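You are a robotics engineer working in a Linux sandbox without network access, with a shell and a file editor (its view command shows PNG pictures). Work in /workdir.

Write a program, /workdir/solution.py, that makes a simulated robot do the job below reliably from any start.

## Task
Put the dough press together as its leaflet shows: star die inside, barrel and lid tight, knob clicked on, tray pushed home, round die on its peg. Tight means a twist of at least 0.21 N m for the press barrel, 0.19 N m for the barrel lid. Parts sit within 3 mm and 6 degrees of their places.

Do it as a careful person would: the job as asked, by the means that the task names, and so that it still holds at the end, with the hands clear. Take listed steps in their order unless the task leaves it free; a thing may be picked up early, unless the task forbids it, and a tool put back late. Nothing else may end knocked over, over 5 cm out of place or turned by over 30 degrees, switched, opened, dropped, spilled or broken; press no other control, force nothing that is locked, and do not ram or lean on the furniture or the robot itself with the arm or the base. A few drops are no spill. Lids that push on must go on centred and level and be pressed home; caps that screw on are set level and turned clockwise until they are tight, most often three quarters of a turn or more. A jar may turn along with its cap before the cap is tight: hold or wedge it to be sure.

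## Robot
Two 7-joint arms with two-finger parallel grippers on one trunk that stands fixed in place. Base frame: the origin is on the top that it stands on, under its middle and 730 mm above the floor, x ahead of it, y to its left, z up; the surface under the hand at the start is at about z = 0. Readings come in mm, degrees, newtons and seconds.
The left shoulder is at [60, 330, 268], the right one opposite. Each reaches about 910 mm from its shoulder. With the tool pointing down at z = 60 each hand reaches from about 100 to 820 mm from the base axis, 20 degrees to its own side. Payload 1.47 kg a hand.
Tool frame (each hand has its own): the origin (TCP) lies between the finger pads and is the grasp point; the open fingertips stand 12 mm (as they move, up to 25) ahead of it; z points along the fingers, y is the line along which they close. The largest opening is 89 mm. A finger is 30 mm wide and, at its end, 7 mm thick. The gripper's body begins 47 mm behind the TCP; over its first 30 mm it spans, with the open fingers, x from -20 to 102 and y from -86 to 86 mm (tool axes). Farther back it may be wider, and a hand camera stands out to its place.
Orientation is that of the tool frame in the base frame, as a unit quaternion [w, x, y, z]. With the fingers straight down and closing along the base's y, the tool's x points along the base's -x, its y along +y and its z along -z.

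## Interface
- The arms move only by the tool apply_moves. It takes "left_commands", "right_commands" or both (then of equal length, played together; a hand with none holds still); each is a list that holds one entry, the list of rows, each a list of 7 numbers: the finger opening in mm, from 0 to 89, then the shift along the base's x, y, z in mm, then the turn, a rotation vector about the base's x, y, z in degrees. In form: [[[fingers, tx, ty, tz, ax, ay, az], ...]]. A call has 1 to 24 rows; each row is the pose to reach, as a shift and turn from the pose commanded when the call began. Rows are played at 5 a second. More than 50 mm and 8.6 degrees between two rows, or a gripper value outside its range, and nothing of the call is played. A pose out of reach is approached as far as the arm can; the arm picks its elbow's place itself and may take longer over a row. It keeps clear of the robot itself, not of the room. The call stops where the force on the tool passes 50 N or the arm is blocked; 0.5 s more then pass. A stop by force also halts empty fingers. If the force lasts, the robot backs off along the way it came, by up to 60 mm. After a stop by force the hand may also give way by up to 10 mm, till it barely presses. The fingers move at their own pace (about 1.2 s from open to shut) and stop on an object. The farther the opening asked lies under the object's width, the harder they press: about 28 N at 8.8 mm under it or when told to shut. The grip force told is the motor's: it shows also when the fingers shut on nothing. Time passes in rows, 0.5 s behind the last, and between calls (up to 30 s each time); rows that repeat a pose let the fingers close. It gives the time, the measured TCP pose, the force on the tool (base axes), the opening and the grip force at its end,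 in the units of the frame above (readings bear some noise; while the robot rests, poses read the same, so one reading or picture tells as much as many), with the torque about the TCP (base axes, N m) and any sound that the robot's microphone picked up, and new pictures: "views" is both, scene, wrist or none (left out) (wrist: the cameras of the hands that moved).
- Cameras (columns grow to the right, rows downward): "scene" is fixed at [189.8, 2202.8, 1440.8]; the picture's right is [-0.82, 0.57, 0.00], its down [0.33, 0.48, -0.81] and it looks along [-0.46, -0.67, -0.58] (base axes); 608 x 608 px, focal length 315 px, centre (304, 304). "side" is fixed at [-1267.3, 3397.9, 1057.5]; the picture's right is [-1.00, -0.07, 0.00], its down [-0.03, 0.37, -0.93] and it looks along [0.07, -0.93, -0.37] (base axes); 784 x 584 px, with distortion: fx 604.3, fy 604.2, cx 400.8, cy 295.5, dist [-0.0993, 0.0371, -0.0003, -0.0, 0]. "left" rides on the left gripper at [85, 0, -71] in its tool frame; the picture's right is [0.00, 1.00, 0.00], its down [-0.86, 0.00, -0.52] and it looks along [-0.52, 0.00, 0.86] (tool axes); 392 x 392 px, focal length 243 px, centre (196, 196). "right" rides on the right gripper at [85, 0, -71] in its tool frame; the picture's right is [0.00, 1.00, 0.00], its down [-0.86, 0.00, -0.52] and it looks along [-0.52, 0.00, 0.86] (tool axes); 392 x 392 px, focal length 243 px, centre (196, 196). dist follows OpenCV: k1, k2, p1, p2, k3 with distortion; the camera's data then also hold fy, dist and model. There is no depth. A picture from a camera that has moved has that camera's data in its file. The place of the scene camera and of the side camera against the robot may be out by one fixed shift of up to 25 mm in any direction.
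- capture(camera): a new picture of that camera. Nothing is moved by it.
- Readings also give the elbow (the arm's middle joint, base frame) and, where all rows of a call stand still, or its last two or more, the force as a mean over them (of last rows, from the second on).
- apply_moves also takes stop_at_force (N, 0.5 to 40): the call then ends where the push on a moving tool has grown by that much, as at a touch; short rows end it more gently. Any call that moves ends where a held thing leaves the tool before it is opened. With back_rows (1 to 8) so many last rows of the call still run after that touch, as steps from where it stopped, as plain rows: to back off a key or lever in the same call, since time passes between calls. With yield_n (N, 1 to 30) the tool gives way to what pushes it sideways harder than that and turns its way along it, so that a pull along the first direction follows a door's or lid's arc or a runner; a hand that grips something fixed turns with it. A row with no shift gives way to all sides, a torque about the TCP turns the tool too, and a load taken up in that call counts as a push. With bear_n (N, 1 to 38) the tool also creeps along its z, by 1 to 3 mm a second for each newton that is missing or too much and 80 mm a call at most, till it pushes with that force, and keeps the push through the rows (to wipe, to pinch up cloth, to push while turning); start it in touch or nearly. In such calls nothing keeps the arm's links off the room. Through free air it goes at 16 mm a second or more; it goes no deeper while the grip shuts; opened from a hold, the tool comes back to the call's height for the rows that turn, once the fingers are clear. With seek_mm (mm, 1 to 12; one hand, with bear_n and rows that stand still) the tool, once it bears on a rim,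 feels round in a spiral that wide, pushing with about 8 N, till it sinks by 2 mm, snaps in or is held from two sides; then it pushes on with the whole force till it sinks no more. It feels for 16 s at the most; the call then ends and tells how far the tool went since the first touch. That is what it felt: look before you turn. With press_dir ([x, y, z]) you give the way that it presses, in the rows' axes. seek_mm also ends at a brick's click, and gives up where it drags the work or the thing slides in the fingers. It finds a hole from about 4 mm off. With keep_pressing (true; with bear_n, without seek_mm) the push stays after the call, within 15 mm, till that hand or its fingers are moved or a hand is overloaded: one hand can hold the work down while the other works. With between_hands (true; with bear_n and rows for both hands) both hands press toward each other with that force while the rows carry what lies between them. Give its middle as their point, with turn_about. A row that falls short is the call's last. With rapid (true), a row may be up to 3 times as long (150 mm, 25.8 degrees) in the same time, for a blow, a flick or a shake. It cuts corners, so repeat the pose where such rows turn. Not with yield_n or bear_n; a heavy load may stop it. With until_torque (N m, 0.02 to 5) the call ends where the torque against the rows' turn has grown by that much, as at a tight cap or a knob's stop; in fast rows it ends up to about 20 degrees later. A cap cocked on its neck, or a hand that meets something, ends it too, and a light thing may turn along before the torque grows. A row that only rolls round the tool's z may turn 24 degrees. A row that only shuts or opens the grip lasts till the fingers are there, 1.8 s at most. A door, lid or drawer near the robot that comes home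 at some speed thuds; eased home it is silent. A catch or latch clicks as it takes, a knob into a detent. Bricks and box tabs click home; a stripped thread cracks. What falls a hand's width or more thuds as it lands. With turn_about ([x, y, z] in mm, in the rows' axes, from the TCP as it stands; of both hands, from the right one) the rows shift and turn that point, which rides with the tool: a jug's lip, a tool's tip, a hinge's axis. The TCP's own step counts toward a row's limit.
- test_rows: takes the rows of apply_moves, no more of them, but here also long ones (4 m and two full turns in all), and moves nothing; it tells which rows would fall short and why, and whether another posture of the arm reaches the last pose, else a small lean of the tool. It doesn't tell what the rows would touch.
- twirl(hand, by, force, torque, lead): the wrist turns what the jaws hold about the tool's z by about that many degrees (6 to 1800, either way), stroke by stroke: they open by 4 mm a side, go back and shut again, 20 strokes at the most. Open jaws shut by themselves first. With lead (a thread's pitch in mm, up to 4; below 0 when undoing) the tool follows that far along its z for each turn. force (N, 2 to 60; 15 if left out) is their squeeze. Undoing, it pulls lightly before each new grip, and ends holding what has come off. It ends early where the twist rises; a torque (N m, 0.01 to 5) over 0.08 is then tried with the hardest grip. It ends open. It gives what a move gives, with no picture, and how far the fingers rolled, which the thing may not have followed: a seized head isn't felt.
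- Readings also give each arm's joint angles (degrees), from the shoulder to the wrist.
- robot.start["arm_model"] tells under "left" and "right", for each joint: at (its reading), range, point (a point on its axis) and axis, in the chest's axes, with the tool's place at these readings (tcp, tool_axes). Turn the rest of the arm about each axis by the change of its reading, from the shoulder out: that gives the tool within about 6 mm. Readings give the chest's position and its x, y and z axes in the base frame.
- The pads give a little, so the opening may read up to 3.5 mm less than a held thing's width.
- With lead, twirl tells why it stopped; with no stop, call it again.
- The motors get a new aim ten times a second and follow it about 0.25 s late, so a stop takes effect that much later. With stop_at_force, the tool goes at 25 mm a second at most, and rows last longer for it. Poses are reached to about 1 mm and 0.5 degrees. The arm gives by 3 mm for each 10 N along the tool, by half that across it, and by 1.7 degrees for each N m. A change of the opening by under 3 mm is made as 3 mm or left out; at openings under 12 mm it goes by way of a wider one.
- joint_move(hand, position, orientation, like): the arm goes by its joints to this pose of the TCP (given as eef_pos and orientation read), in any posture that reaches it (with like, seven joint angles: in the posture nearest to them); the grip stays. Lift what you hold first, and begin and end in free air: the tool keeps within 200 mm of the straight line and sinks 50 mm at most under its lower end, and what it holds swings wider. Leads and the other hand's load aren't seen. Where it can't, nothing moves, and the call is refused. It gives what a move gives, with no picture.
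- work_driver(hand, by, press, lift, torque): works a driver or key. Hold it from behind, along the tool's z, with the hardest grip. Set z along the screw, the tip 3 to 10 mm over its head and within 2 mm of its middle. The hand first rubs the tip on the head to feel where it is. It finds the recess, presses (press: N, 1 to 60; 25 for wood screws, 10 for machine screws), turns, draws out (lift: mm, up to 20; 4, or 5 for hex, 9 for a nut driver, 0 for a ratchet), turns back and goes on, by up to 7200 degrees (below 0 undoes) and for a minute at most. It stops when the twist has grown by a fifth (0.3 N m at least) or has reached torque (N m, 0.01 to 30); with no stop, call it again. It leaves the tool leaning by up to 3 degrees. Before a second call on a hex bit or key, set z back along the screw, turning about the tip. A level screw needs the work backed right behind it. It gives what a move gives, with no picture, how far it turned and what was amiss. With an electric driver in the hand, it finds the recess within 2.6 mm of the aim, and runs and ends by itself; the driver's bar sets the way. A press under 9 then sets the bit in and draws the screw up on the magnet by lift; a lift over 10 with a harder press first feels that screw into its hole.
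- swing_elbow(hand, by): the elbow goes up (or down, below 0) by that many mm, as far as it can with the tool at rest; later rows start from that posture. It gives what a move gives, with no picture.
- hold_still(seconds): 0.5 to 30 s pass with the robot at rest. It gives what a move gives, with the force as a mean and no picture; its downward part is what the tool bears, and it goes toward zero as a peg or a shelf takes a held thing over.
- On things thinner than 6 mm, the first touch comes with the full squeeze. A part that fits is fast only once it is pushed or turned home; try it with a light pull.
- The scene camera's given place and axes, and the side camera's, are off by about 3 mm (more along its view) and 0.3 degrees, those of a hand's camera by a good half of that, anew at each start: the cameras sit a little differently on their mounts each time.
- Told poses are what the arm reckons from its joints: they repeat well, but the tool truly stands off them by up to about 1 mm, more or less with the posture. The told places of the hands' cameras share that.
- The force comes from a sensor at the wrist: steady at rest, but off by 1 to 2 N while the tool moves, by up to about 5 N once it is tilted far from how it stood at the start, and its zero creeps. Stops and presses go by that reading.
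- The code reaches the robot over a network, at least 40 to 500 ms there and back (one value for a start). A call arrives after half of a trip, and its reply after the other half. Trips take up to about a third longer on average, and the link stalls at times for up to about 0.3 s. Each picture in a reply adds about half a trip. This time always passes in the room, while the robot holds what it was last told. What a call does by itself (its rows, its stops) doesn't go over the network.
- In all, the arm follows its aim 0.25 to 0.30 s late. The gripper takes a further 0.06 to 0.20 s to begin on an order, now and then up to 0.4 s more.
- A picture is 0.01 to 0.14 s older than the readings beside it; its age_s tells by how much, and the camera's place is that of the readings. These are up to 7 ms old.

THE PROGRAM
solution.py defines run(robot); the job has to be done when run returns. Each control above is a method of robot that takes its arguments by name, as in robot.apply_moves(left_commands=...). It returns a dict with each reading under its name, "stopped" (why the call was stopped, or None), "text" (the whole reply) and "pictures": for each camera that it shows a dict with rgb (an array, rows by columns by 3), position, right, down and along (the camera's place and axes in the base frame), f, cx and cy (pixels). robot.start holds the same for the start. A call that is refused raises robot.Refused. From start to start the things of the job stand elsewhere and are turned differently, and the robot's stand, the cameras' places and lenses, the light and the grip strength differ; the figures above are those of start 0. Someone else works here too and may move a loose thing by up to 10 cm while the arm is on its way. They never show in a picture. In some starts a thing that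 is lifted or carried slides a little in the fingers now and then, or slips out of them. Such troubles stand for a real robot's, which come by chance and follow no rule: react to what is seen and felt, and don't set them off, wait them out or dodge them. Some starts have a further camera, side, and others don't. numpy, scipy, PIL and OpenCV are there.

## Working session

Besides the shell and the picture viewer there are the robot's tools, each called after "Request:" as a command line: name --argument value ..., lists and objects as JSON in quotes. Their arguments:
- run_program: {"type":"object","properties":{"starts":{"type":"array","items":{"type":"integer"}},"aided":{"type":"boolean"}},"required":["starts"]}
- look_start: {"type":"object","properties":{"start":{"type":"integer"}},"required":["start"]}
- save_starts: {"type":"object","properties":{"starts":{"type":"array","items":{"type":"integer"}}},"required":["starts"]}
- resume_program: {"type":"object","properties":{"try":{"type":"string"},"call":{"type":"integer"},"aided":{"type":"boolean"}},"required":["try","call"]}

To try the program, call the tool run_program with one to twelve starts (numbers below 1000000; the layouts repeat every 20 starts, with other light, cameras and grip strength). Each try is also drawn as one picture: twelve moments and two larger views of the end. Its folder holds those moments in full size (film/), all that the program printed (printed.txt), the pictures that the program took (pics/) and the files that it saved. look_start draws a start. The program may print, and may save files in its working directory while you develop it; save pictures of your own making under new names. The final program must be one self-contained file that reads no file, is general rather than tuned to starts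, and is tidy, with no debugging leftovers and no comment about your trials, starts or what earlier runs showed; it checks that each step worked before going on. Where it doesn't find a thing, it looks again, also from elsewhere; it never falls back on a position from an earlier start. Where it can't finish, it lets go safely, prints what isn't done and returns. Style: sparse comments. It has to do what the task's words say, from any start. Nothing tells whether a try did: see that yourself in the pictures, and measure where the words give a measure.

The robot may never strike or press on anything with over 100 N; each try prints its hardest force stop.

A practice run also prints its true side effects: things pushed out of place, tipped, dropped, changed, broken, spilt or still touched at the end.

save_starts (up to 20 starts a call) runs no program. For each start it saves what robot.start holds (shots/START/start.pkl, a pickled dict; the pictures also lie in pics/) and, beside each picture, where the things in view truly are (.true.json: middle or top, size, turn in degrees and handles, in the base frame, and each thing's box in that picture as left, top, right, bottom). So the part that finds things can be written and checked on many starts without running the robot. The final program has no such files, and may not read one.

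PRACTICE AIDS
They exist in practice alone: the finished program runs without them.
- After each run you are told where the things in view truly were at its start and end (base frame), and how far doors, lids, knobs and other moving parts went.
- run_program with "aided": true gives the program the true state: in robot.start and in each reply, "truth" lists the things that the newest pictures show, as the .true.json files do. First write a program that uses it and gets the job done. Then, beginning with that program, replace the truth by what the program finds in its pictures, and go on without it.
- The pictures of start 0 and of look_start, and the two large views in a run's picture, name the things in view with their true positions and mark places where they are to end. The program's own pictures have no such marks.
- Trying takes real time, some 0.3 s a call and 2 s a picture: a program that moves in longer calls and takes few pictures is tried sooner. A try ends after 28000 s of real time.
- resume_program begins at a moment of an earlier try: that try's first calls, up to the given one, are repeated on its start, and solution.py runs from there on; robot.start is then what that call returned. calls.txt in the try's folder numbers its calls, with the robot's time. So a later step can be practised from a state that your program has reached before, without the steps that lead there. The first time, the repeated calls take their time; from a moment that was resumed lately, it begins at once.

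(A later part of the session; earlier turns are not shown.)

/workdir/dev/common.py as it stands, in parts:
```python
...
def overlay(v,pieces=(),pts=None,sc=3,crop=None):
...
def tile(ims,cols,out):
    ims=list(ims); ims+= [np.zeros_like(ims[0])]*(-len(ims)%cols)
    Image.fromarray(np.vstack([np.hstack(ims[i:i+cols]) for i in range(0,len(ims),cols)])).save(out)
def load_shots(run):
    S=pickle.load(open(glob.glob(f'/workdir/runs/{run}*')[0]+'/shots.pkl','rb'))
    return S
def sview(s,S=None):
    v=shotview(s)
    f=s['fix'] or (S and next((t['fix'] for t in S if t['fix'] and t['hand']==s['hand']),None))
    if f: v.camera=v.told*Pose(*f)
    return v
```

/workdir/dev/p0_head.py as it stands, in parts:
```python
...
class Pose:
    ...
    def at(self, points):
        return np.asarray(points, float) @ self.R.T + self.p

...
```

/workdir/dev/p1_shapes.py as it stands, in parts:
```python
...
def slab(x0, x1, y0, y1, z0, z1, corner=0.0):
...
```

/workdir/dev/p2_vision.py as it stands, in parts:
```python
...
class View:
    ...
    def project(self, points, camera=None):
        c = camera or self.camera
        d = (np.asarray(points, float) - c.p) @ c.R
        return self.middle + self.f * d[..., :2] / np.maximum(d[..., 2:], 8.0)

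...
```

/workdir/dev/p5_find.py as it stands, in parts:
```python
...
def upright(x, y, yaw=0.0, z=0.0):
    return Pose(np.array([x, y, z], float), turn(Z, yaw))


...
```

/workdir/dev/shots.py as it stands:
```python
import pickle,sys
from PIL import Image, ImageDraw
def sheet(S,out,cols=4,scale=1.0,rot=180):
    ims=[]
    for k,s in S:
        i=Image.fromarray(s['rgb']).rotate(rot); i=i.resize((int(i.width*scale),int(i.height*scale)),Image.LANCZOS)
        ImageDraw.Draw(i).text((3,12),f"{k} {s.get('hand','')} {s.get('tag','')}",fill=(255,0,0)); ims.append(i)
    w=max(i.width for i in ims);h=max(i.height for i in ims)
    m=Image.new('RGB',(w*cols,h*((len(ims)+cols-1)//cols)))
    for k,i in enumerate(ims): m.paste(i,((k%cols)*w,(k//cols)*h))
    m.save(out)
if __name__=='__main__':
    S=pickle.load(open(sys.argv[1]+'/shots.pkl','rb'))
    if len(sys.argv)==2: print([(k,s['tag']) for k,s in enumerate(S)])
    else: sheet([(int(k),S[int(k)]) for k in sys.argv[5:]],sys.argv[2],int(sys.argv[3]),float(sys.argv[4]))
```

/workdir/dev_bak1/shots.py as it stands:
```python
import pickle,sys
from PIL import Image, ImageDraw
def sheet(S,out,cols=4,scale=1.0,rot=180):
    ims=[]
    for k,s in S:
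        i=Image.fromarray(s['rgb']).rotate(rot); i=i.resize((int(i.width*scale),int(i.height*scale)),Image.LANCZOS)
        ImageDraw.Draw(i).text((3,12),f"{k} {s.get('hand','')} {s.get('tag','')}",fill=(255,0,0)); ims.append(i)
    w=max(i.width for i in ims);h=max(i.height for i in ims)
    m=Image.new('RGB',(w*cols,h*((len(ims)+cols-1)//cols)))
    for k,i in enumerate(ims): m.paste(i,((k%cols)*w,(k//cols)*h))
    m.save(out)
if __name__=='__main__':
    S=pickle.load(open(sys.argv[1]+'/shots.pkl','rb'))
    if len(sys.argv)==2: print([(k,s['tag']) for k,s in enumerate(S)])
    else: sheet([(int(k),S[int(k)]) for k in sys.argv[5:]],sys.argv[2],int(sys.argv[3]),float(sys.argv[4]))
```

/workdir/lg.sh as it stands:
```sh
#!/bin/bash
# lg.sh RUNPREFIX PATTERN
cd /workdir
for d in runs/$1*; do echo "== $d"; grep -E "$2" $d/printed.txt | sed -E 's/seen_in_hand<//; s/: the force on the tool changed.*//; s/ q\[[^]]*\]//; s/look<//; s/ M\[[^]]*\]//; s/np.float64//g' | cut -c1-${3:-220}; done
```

Request:
run_program --starts '[1,0]' --aided true

```text
start 1: the program ran to its end; ended at 599 s after 296 calls; force stops 0; side effects: none; picture: runs/008_start1/film.png
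truly, at the start (base frame, mm): star die middle [232.0, 148.0, 6.0], turned 115.0 degrees; plunger middle [121.0, 136.0, 63.0], turned -120.0 degrees; catch tray middle [380.0, 383.0, 13.0], turned -161.0 degrees; round die middle [207.0, -49.0, 6.0], turned -65.0 degrees; press barrel middle [194.0, -246.0, 27.0], turned 96.0 degrees; barrel lid middle [467.0, -141.0, 10.0], turned 87.0 degrees; palm knob middle [317.0, -187.0, 15.0], turned 164.0 degrees; dough press leaflet middle [624.0, 10.0, 133.0], turned -90.0 degrees
truly, at the end (base frame, mm): star die middle [370.0, 30.0, 90.0], turned 100.0 degrees; plunger middle [370.0, 30.0, 159.0], turned -136.0 degrees; catch tray middle [348.0, 30.0, 25.0], turned 90.0 degrees; round die middle [340.0, -74.0, 18.0], turned 39.0 degrees; press barrel middle [370.0, 30.0, 127.0], turned -165.0 degrees; barrel lid middle [370.0, 30.0, 176.0], turned 98.0 degrees; palm knob middle [370.0, 30.0, 224.0], turned -158.0 degrees; dough press leaflet middle [624.0, 10.0, 133.0], turned -90.0 degrees
 0 vs 0
279 t571.9 r line<go<rise<pick<fetch  p[206.4 -48.5 179.4] tilt0.0 F[ 0.3 -0.2 -0.1] M[0.01, 0.06, 0.02] w43.2/28.1 q[62, -27, 1, 151, 0, 56, -118]
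280 t573.9 r follow<travel<lower<drop_in  p[188.4  16.8 391.1] tilt30.4 F[-0.9  0.2  1.3] M[-0.1, 0.01, -0.04] w43.2/27.6 q[57, -40, 18, 133, -10, 64, -79] like-err0
281 t577.1 r follow<travel<lower<drop_in  p[410.6 -34.2 351.1] tilt32.0 F[-0.6  0.2  1.4] M[-0.15, 0.03, -0.03] w43.2/27.8 q[37, -27, 1, 134, 10, 41, 34] like-err3
282 t579.7 r follow<travel<lower<drop_in  p[340.2 -73.7 181.2] tilt0.1 F[ 0.3  0.1 -0.1] M[-0.04, 0.08, 0.03] w43.2/28.3 q[41, -14, 1, 140, 0, 54, 117] like-err1
283 t581.3 r line<go<lower<drop_in  p[340.2 -73.5 111.5] tilt0.1 F[ 0.5 -0.2 -0.3] M[0.01, 0.1, 0.03] w43.2/28.1 q[40, -6, 2, 145, 0, 41, 117]
285 shot61 right look<seen_in_hand<check_hold<lower<drop_in HELD round die off(tool) [-0.5  0.1  0. ] tilt 0 vs 0
SLIDE round die [ 0.7 -0.6 -0.7] [-0.1 -0.6 -0. ] first [-4.9  0.7  4.4] [0.  0.2 0. ]
286 t584.5 r line<go<lower<drop_in  p[340.  -73.7  76.4] tilt0.1 F[ 0.3 -0.2 -0.3] M[0.0, 0.06, 0.03] w43.2/27.9 q[40, -1, 2, 147, 0, 34, 117]
288 shot62 right look<seen_in_hand<check_hold<lower<drop_in HELD round die off(tool) [-0.6  0.1  0.1] tilt 0 vs 0
SLIDE round die [ 1.5 -0.6 -1.8] [-0.1  0.2 -0. ] first [-4.9  0.7  4.4] [0.  0.2 0. ]
289 t587.5 r line<go<lower<drop_in  p[339.9 -73.5  72.5] tilt0.1 F[ 0.3 -0.3 -0.2] M[0.03, 0.06, 0.02] w43.2/27.3 q[40, -1, 2, 147, 0, 34, 117]
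290 t592.1 r line<lower<drop_in {'stop_at_force': 5} p[340.4 -74.4  38.6] tilt0.1 F[ 0.  -0.9  0.6] M[-0.05, 0.07, 0.03] w43.2/28.3 q[40, 5, 3, 148, -1, 27, 118] !! stopped in row 19 (right hand): the force on the tool changed by as much as was asked; the commanded pose now lies on the row's line, as far along as the tool got
FOOT round die [ -29.7 -104.8   12. ] seat [ -30. -104.   12.]
292 shot63 right look<lower<drop_in HELD round die off(tool) [-0.4  0.3 -0. ] tilt 0 vs 0
293 t595.4 r grip<let_go<leave<drop_in  p[340.1 -73.6  38.3] tilt0.2 F[ 0.2 -0.2 -0.1] M[0.01, 0.05, 0.03] w57.1/0.1 q[40, 5, 3, 148, -1, 27, 118]
294 t597.0 r line<go<leave<drop_in  p[339.9 -73.5 109. ] tilt0.1 F[ 0.1 -0.3 -0.2] M[0.02, 0.04, 0.02] w57.1/0.1 q[39, -6, 3, 145, 0, 41, 117]
296 shot64 right look<leave<drop_in
SEEN round die (array([-0.3,  1.2, -3.3]), 1.911994211923084) {'name': 'round die', 'centre': [340.0, -74.0, 18.0], 'size': [43.0, 43.0, 12.0], 'yaw': 39.0, 'tilt': 0, 'foot_top_z': [12.0, 24.0]}
cpu 23 calls 296

start 0: the program crashed; ended at 128 s after 81 calls; force stops 0; side effects: none; picture: runs/008_start0/film.png
truly, at the start (base frame, mm): star die middle [334.0, 78.0, 6.0], turned -93.0 degrees; plunger middle [592.0, 159.0, 63.0], turned -108.0 degrees; catch tray middle [356.0, 174.0, 13.0], turned 66.0 degrees; round die middle [313.0, -283.0, 6.0], turned 31.0 degrees; press barrel middle [218.0, -258.0, 27.0], turned -98.0 degrees; barrel lid middle [182.0, -82.0, 10.0], turned 133.0 degrees; palm knob middle [368.0, -413.0, 15.0], turned -84.0 degrees; dough press leaflet middle [591.0, -113.0, 133.0], turned -90.0 degrees; caddy handle middle [460.0, 430.0, 67.0], turned -90.0 degrees; dye pot middle [360.0, 420.0, 29.0], turned -90.0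 degrees
truly, at the end (base frame, mm): star die middle [370.0, -71.0, 90.0], turned -121.0 degrees; plunger middle [592.0, 159.0, 63.0], turned -108.0 degrees; catch tray middle [356.0, 174.0, 13.0], turned 66.0 degrees; round die middle [313.0, -283.0, 6.0], turned 31.0 degrees; press barrel middle [218.0, -258.0, 27.0], turned -98.0 degrees; barrel lid middle [182.0, -82.0, 10.0], turned 133.0 degrees; palm knob middle [368.0, -413.0, 15.0], turned -84.0 degrees; dough press leaflet middle [591.0, -113.0, 133.0], turned -90.0 degrees
2.3  0. ] first [-4.9  0.4  4.3] [ 0.1  0.5 -0. ]
71 t116.5 l line<go<lower<drop_in  p[369.3 -71.8 125.3] tilt0.3 F[0.  0.1 0. ] M[-0.02, 0.0, 0.01] w41.9/27.7 q[51, 14, 2, 117, -1, 49, -112]
73 shot16 left look<seen_in_hand<check_hold<lower<drop_in HELD star die off(tool) [-1.1  0.6  0. ] tilt 0 vs 0
SLIDE star die [ 0.2 -0.3  0.4] [-0.1 -2.5 -0. ] first [-4.9  0.4  4.3] [ 0.1  0.5 -0. ]
74 t119.5 l line<go<lower<drop_in  p[369.6 -72.  121.1] tilt0.3 F[-0.1 -0.1 -0.1] M[0.02, -0.01, 0.0] w41.9/27.5 q[51, 15, 2, 117, -1, 48, -112]
75 t121.5 l line<lower<drop_in {'stop_at_force': 5} p[369.7 -72.1 114.9] tilt0.3 F[-0.6  0.7  0.2] M[0.0, -0.02, 0.01] w41.9/27.6 q[50, 15, 2, 118, -1, 47, -112] !! stopped in row 6 (left hand): the force on the tool changed by as much as was asked; the commanded pose now lies on the row's line, as far along as the tool got
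FOOT star die [-0.  -0.1 86.5] seat [ 0.  0. 84.]
77 shot17 left look<lower<drop_in HELD star die off(tool) [-1.5 -0.2  0.6] tilt 0 vs 0
78 t124.7 l grip<let_go<leave<drop_in  p[369.7 -72.3 115. ] tilt0.1 F[0.  0.  0.1] M[0.0, 0.01, 0.0] w56.0/0.1 q[50, 15, 2, 118, -1, 47, -112]
79 t126.3 l line<go<leave<drop_in  p[369.6 -72.1 185.2] tilt0.1 F[-0.1 -0.2 -0.1] M[0.03, -0.01, 0.0] w56.0/0.0 q[50, 9, 3, 113, -1, 58, -112]
81 shot18 left look<leave<drop_in
SEEN star die (array([ 0.7,  1. , -0.3]), 0.7651374354861747) {'name': 'star die', 'centre': [370.0, -71.0, 90.0], 'size': [43.0, 43.0, 12.0], 'yaw': -121.0, 'tilt': 0, 'foot_top_z': [84.0, 96.0]}
cpu 14 calls 81
Traceback (most recent call last):
  File "solution.py", line 1152, in run
    try: _run(robot)
         ~~~~^^^^^^^
  File "solution.py", line 1103, in run
    job.screw_on("press barrel")
    ~~~~~~~~~~~~^^^^^^^^^^^^^^^^
  File "solution.py", line 1047, in screw_on
    hand = self.lower(name)
  File "solution.py", line 1019, in lower
    hand = self.fetch(name)
  File "solution.py", line 1010, in fetch
    self.stand_up(name)
    ~~~~~~~~~~~~~^^^^^^
  File "solution.py", line 970, in stand_up
    hand = self.pick(name, grasps, lambda hand: [self.set_down_plan(hand, name, g, rest)[2] for g in grasps])
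  File "solution.py", line 882, in pick
    raise Trouble(f"no way to take the {name}")
<run_path>.Trouble: no way to take the press barrel
```

```bash
cd /workdir && ./lg.sh 008_start1 "click_on|slide_in|FOOT" 200 | grep -v "travel\|still_there" | tail -32; python3 dev/shots.py runs/008_start1 v/a.png 4 1.0 49 50 51 52 53 54 55 56 61 62 63 64
```

```text
FOOT palm knob [  0.6  -0.2 210.6] seat [  0.   0. 209.]
218 shot47 left lower<click_on HELD palm knob off(tool) [-0.6 -0.2  0.6] tilt 0 vs 0
219 t479.3 l click_on {'bear_n': 28} p[370.8  28.6 219.8] tilt1.0 F[-5.1  3.2 19.6] w41.1/27.7
FOOT palm knob [  1.5  -2.  192. ]
220 t481.4 l grip<let_go<leave<click_on  p[370.5  28.9 218.9] tilt0.7 F[ 0.2 -0.5  1.1] w54.7/0.1 !! heard: snap
221 t483.0 l line<go<leave<click_on  p[369.7  30.1 278.8] tilt0.0 F[ 0.3 -0.6  1.5] w54.7/0.1
222 t484.2 l line<go<leave<click_on  p[370.8  28.4 289.3] tilt0.9 F[ 0.1 -0.5  0.7] w54.7/0.1
224 shot48 left leave<click_on
225 t488.3 r grip<pick<slide_in  p[ 243.7 -330.   480.3] tilt0.2 F[ 0.2 -0.2  0.1] w73.4/0.0
233 t502.2 r line<go<pick<slide_in  p[395.8 338.9  90.9] tilt20.0 F[-0.1 -0.7  0.7] w73.4/0.1
236 t505.2 r line<go<pick<slide_in  p[395.6 338.6  86.5] tilt20.1 F[ 0.  -0.5  0.8] w73.4/0.0
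237 t508.2 r line<pick<slide_in {'stop_at_force': 8} p[396.3 338.9  36.3] tilt20.1 F[-0.2 -0.6  0.8] w73.4/0.0
238 t510.0 r grip<pick<slide_in  p[396.3 338.9  36.5] tilt20.1 F[-0.3 -0.7  1. ] w56.1/28.0
240 shot51 right pick<slide_in HELD catch tray off(tool) [ 0.2  0.9 -0.1] tilt 0 vs 0
241 t514.3 r line<go<rise<pick<slide_in  p[395.9 338.5 189.9] tilt20.1 F[-0.3 -0.6  0.4] w56.1/27.8
247 shot52 right check_hold<slide_in HELD catch tray off(tool) [ 0.4 -0.   0.4] tilt 0 vs 0
248 t527.3 r line<go<slide_in  p[184.5  29.9  78.3] tilt20.0 F[0.  0.5 0.6] w56.1/28.4
250 shot53 right check_hold<slide_in HELD catch tray off(tool) [-0.2  0.1  0.3] tilt 0 vs 0
251 t530.5 r line<go<slide_in  p[209.8  30.7  62.3] tilt20.0 F[-0.1  0.4  0.3] w56.1/27.7
253 shot54 right slide_in HELD catch tray off(tool) [-0.2 -0.5 -0.1] tilt 0 vs 0
254 t534.8 r line<slide_in {'stop_at_force': 3} p[210.1  31.2  48.5] tilt20.1 F[0.  0.5 1. ] w56.1/27.8 !! stopped in row 9 (right hand)
FOOT catch tray [-112.5    0.9   12.1]
256 shot55 right slide_in HELD catch tray off(tool) [ 0.2  0.2 -0.1] tilt 0 vs 0
257 t537.7 r line<slide_in  p[209.9  30.3  49.8] tilt20.0 F[-0.2  0.1  0.7] w56.1/27.9
258 t543.4 r line<slide_in {'stop_at_force': 8} p[301.2  30.2  49.8] tilt19.9 F[-1.4  0.1  0.3] w56.1/27.9
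259 t544.8 r line<slide_in {'stop_at_force': 8} p[301.2  30.8  49.5] tilt20.0 F[-1.2  0.1  0.7] w56.1/27.9 !! stopped in row 3 (right hand)
FOOT catch tray [-21.5   0.3  13. ]
261 shot56 right slide_in HELD catch tray off(tool) [ 0.4  0.3 -0.3] tilt 0 vs 0
262 t548.1 r grip<let_go<slide_in  p[301.3  30.8  49.4] tilt20.0 F[0.1 0.5 0.9] w70.4/0.0
263 t549.7 r line<go<slide_in  p[280.7  30.5 106.1] tilt20.0 F[-0.2  0.4  0.7] w70.4/0.0
265 shot57 right slide_in
FOOT round die [ -29.7 -104.8   12. ] seat [ -30. -104.   12.]
```

View /workdir/v/a.png

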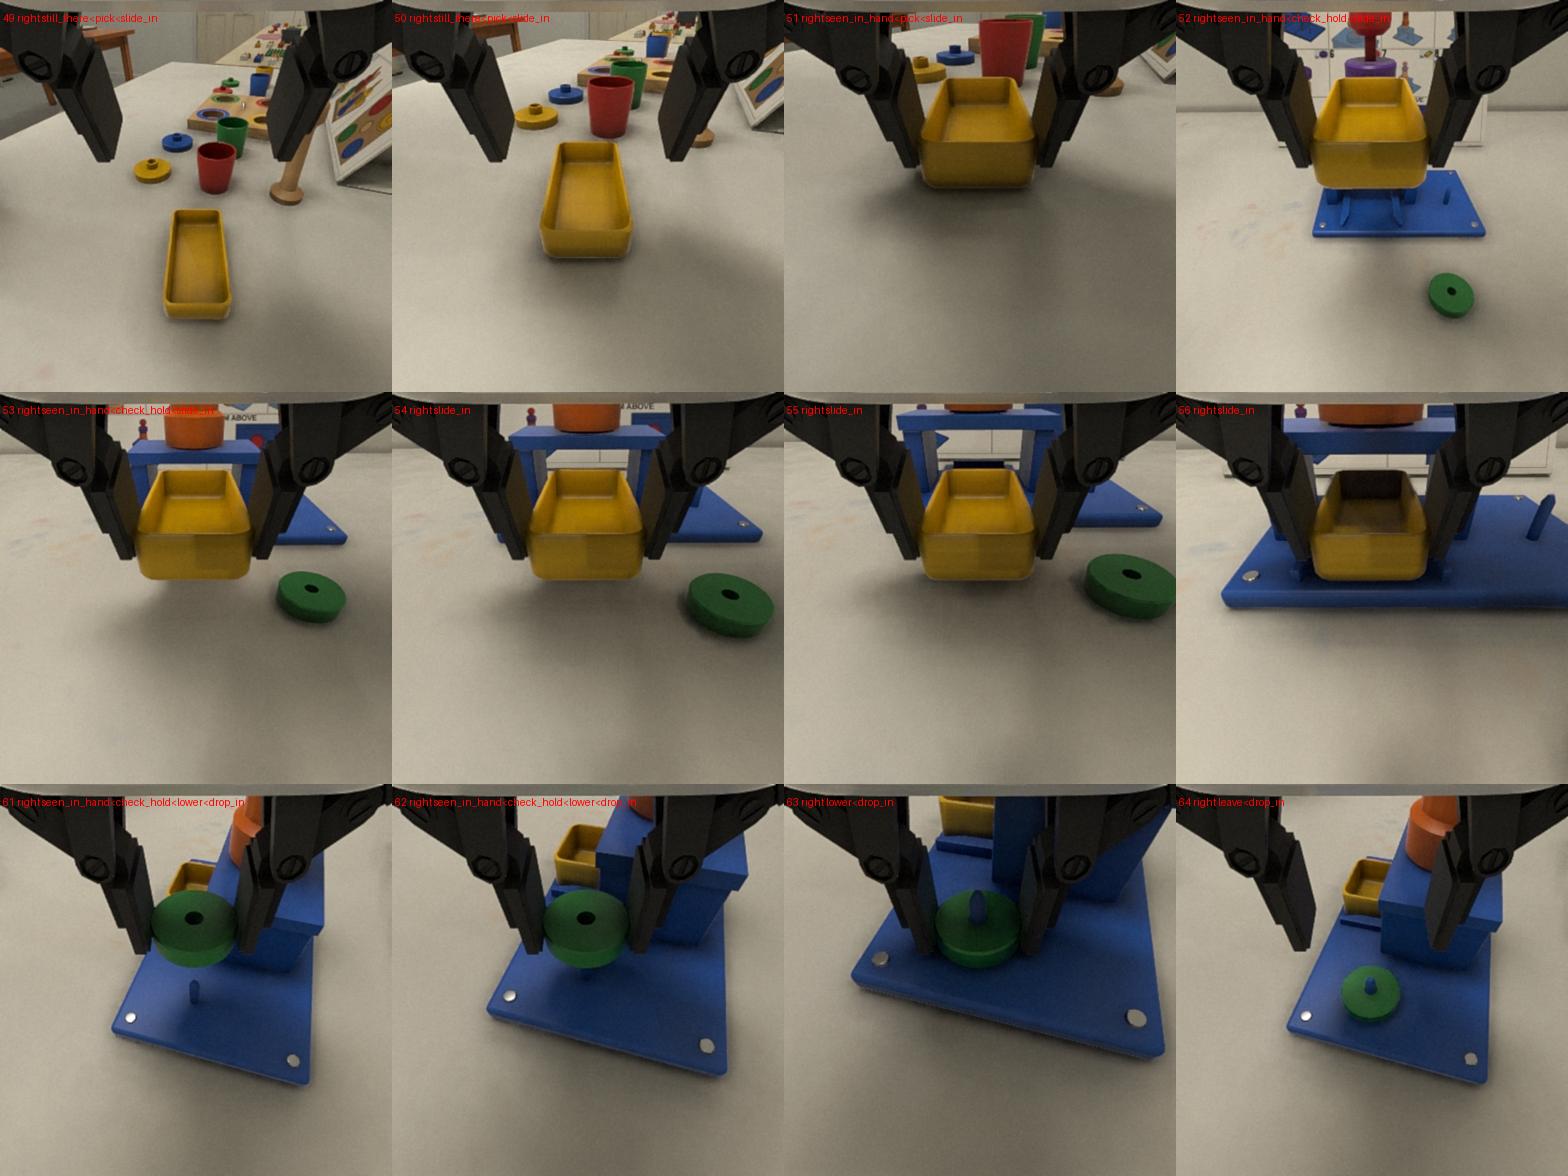

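```bash
cd /workdir && cat > /tmp/a.py <<'E'
exec(open('/workdir/dev/common.py').read())
ims=[]
stand=upright(370,30.4)
P=[slab(35.5,43.5,-38,38,12,20),slab(-79,35.5,30,38,12,20),slab(-79,35.5,-38,-30,12,20)]
for run,ks in(('005',(12,14)),('008_start1',(11,12,55,57,46,64))):
    S=load_shots(run)
    for k in ks:
        v=sview(S[k],S); c=v.project(stand.at([10,0,20]))
        im=overlay(v,[stand.at(p) for p in P],sc=3,crop=(c,480))
        ims.append((255*(im/255.)**0.6).astype(np.uint8))
tile(ims,4,'v/a.png')
E
python3 /tmp/a.py; ls start0/pics; ls v | head -50
```

```text
000_left.json
000_left.png
000_right.json
000_right.png
000_scene.json
000_scene.png
000_side.json
000_side.png
a.png
b.png
m0.png
m1.png
```

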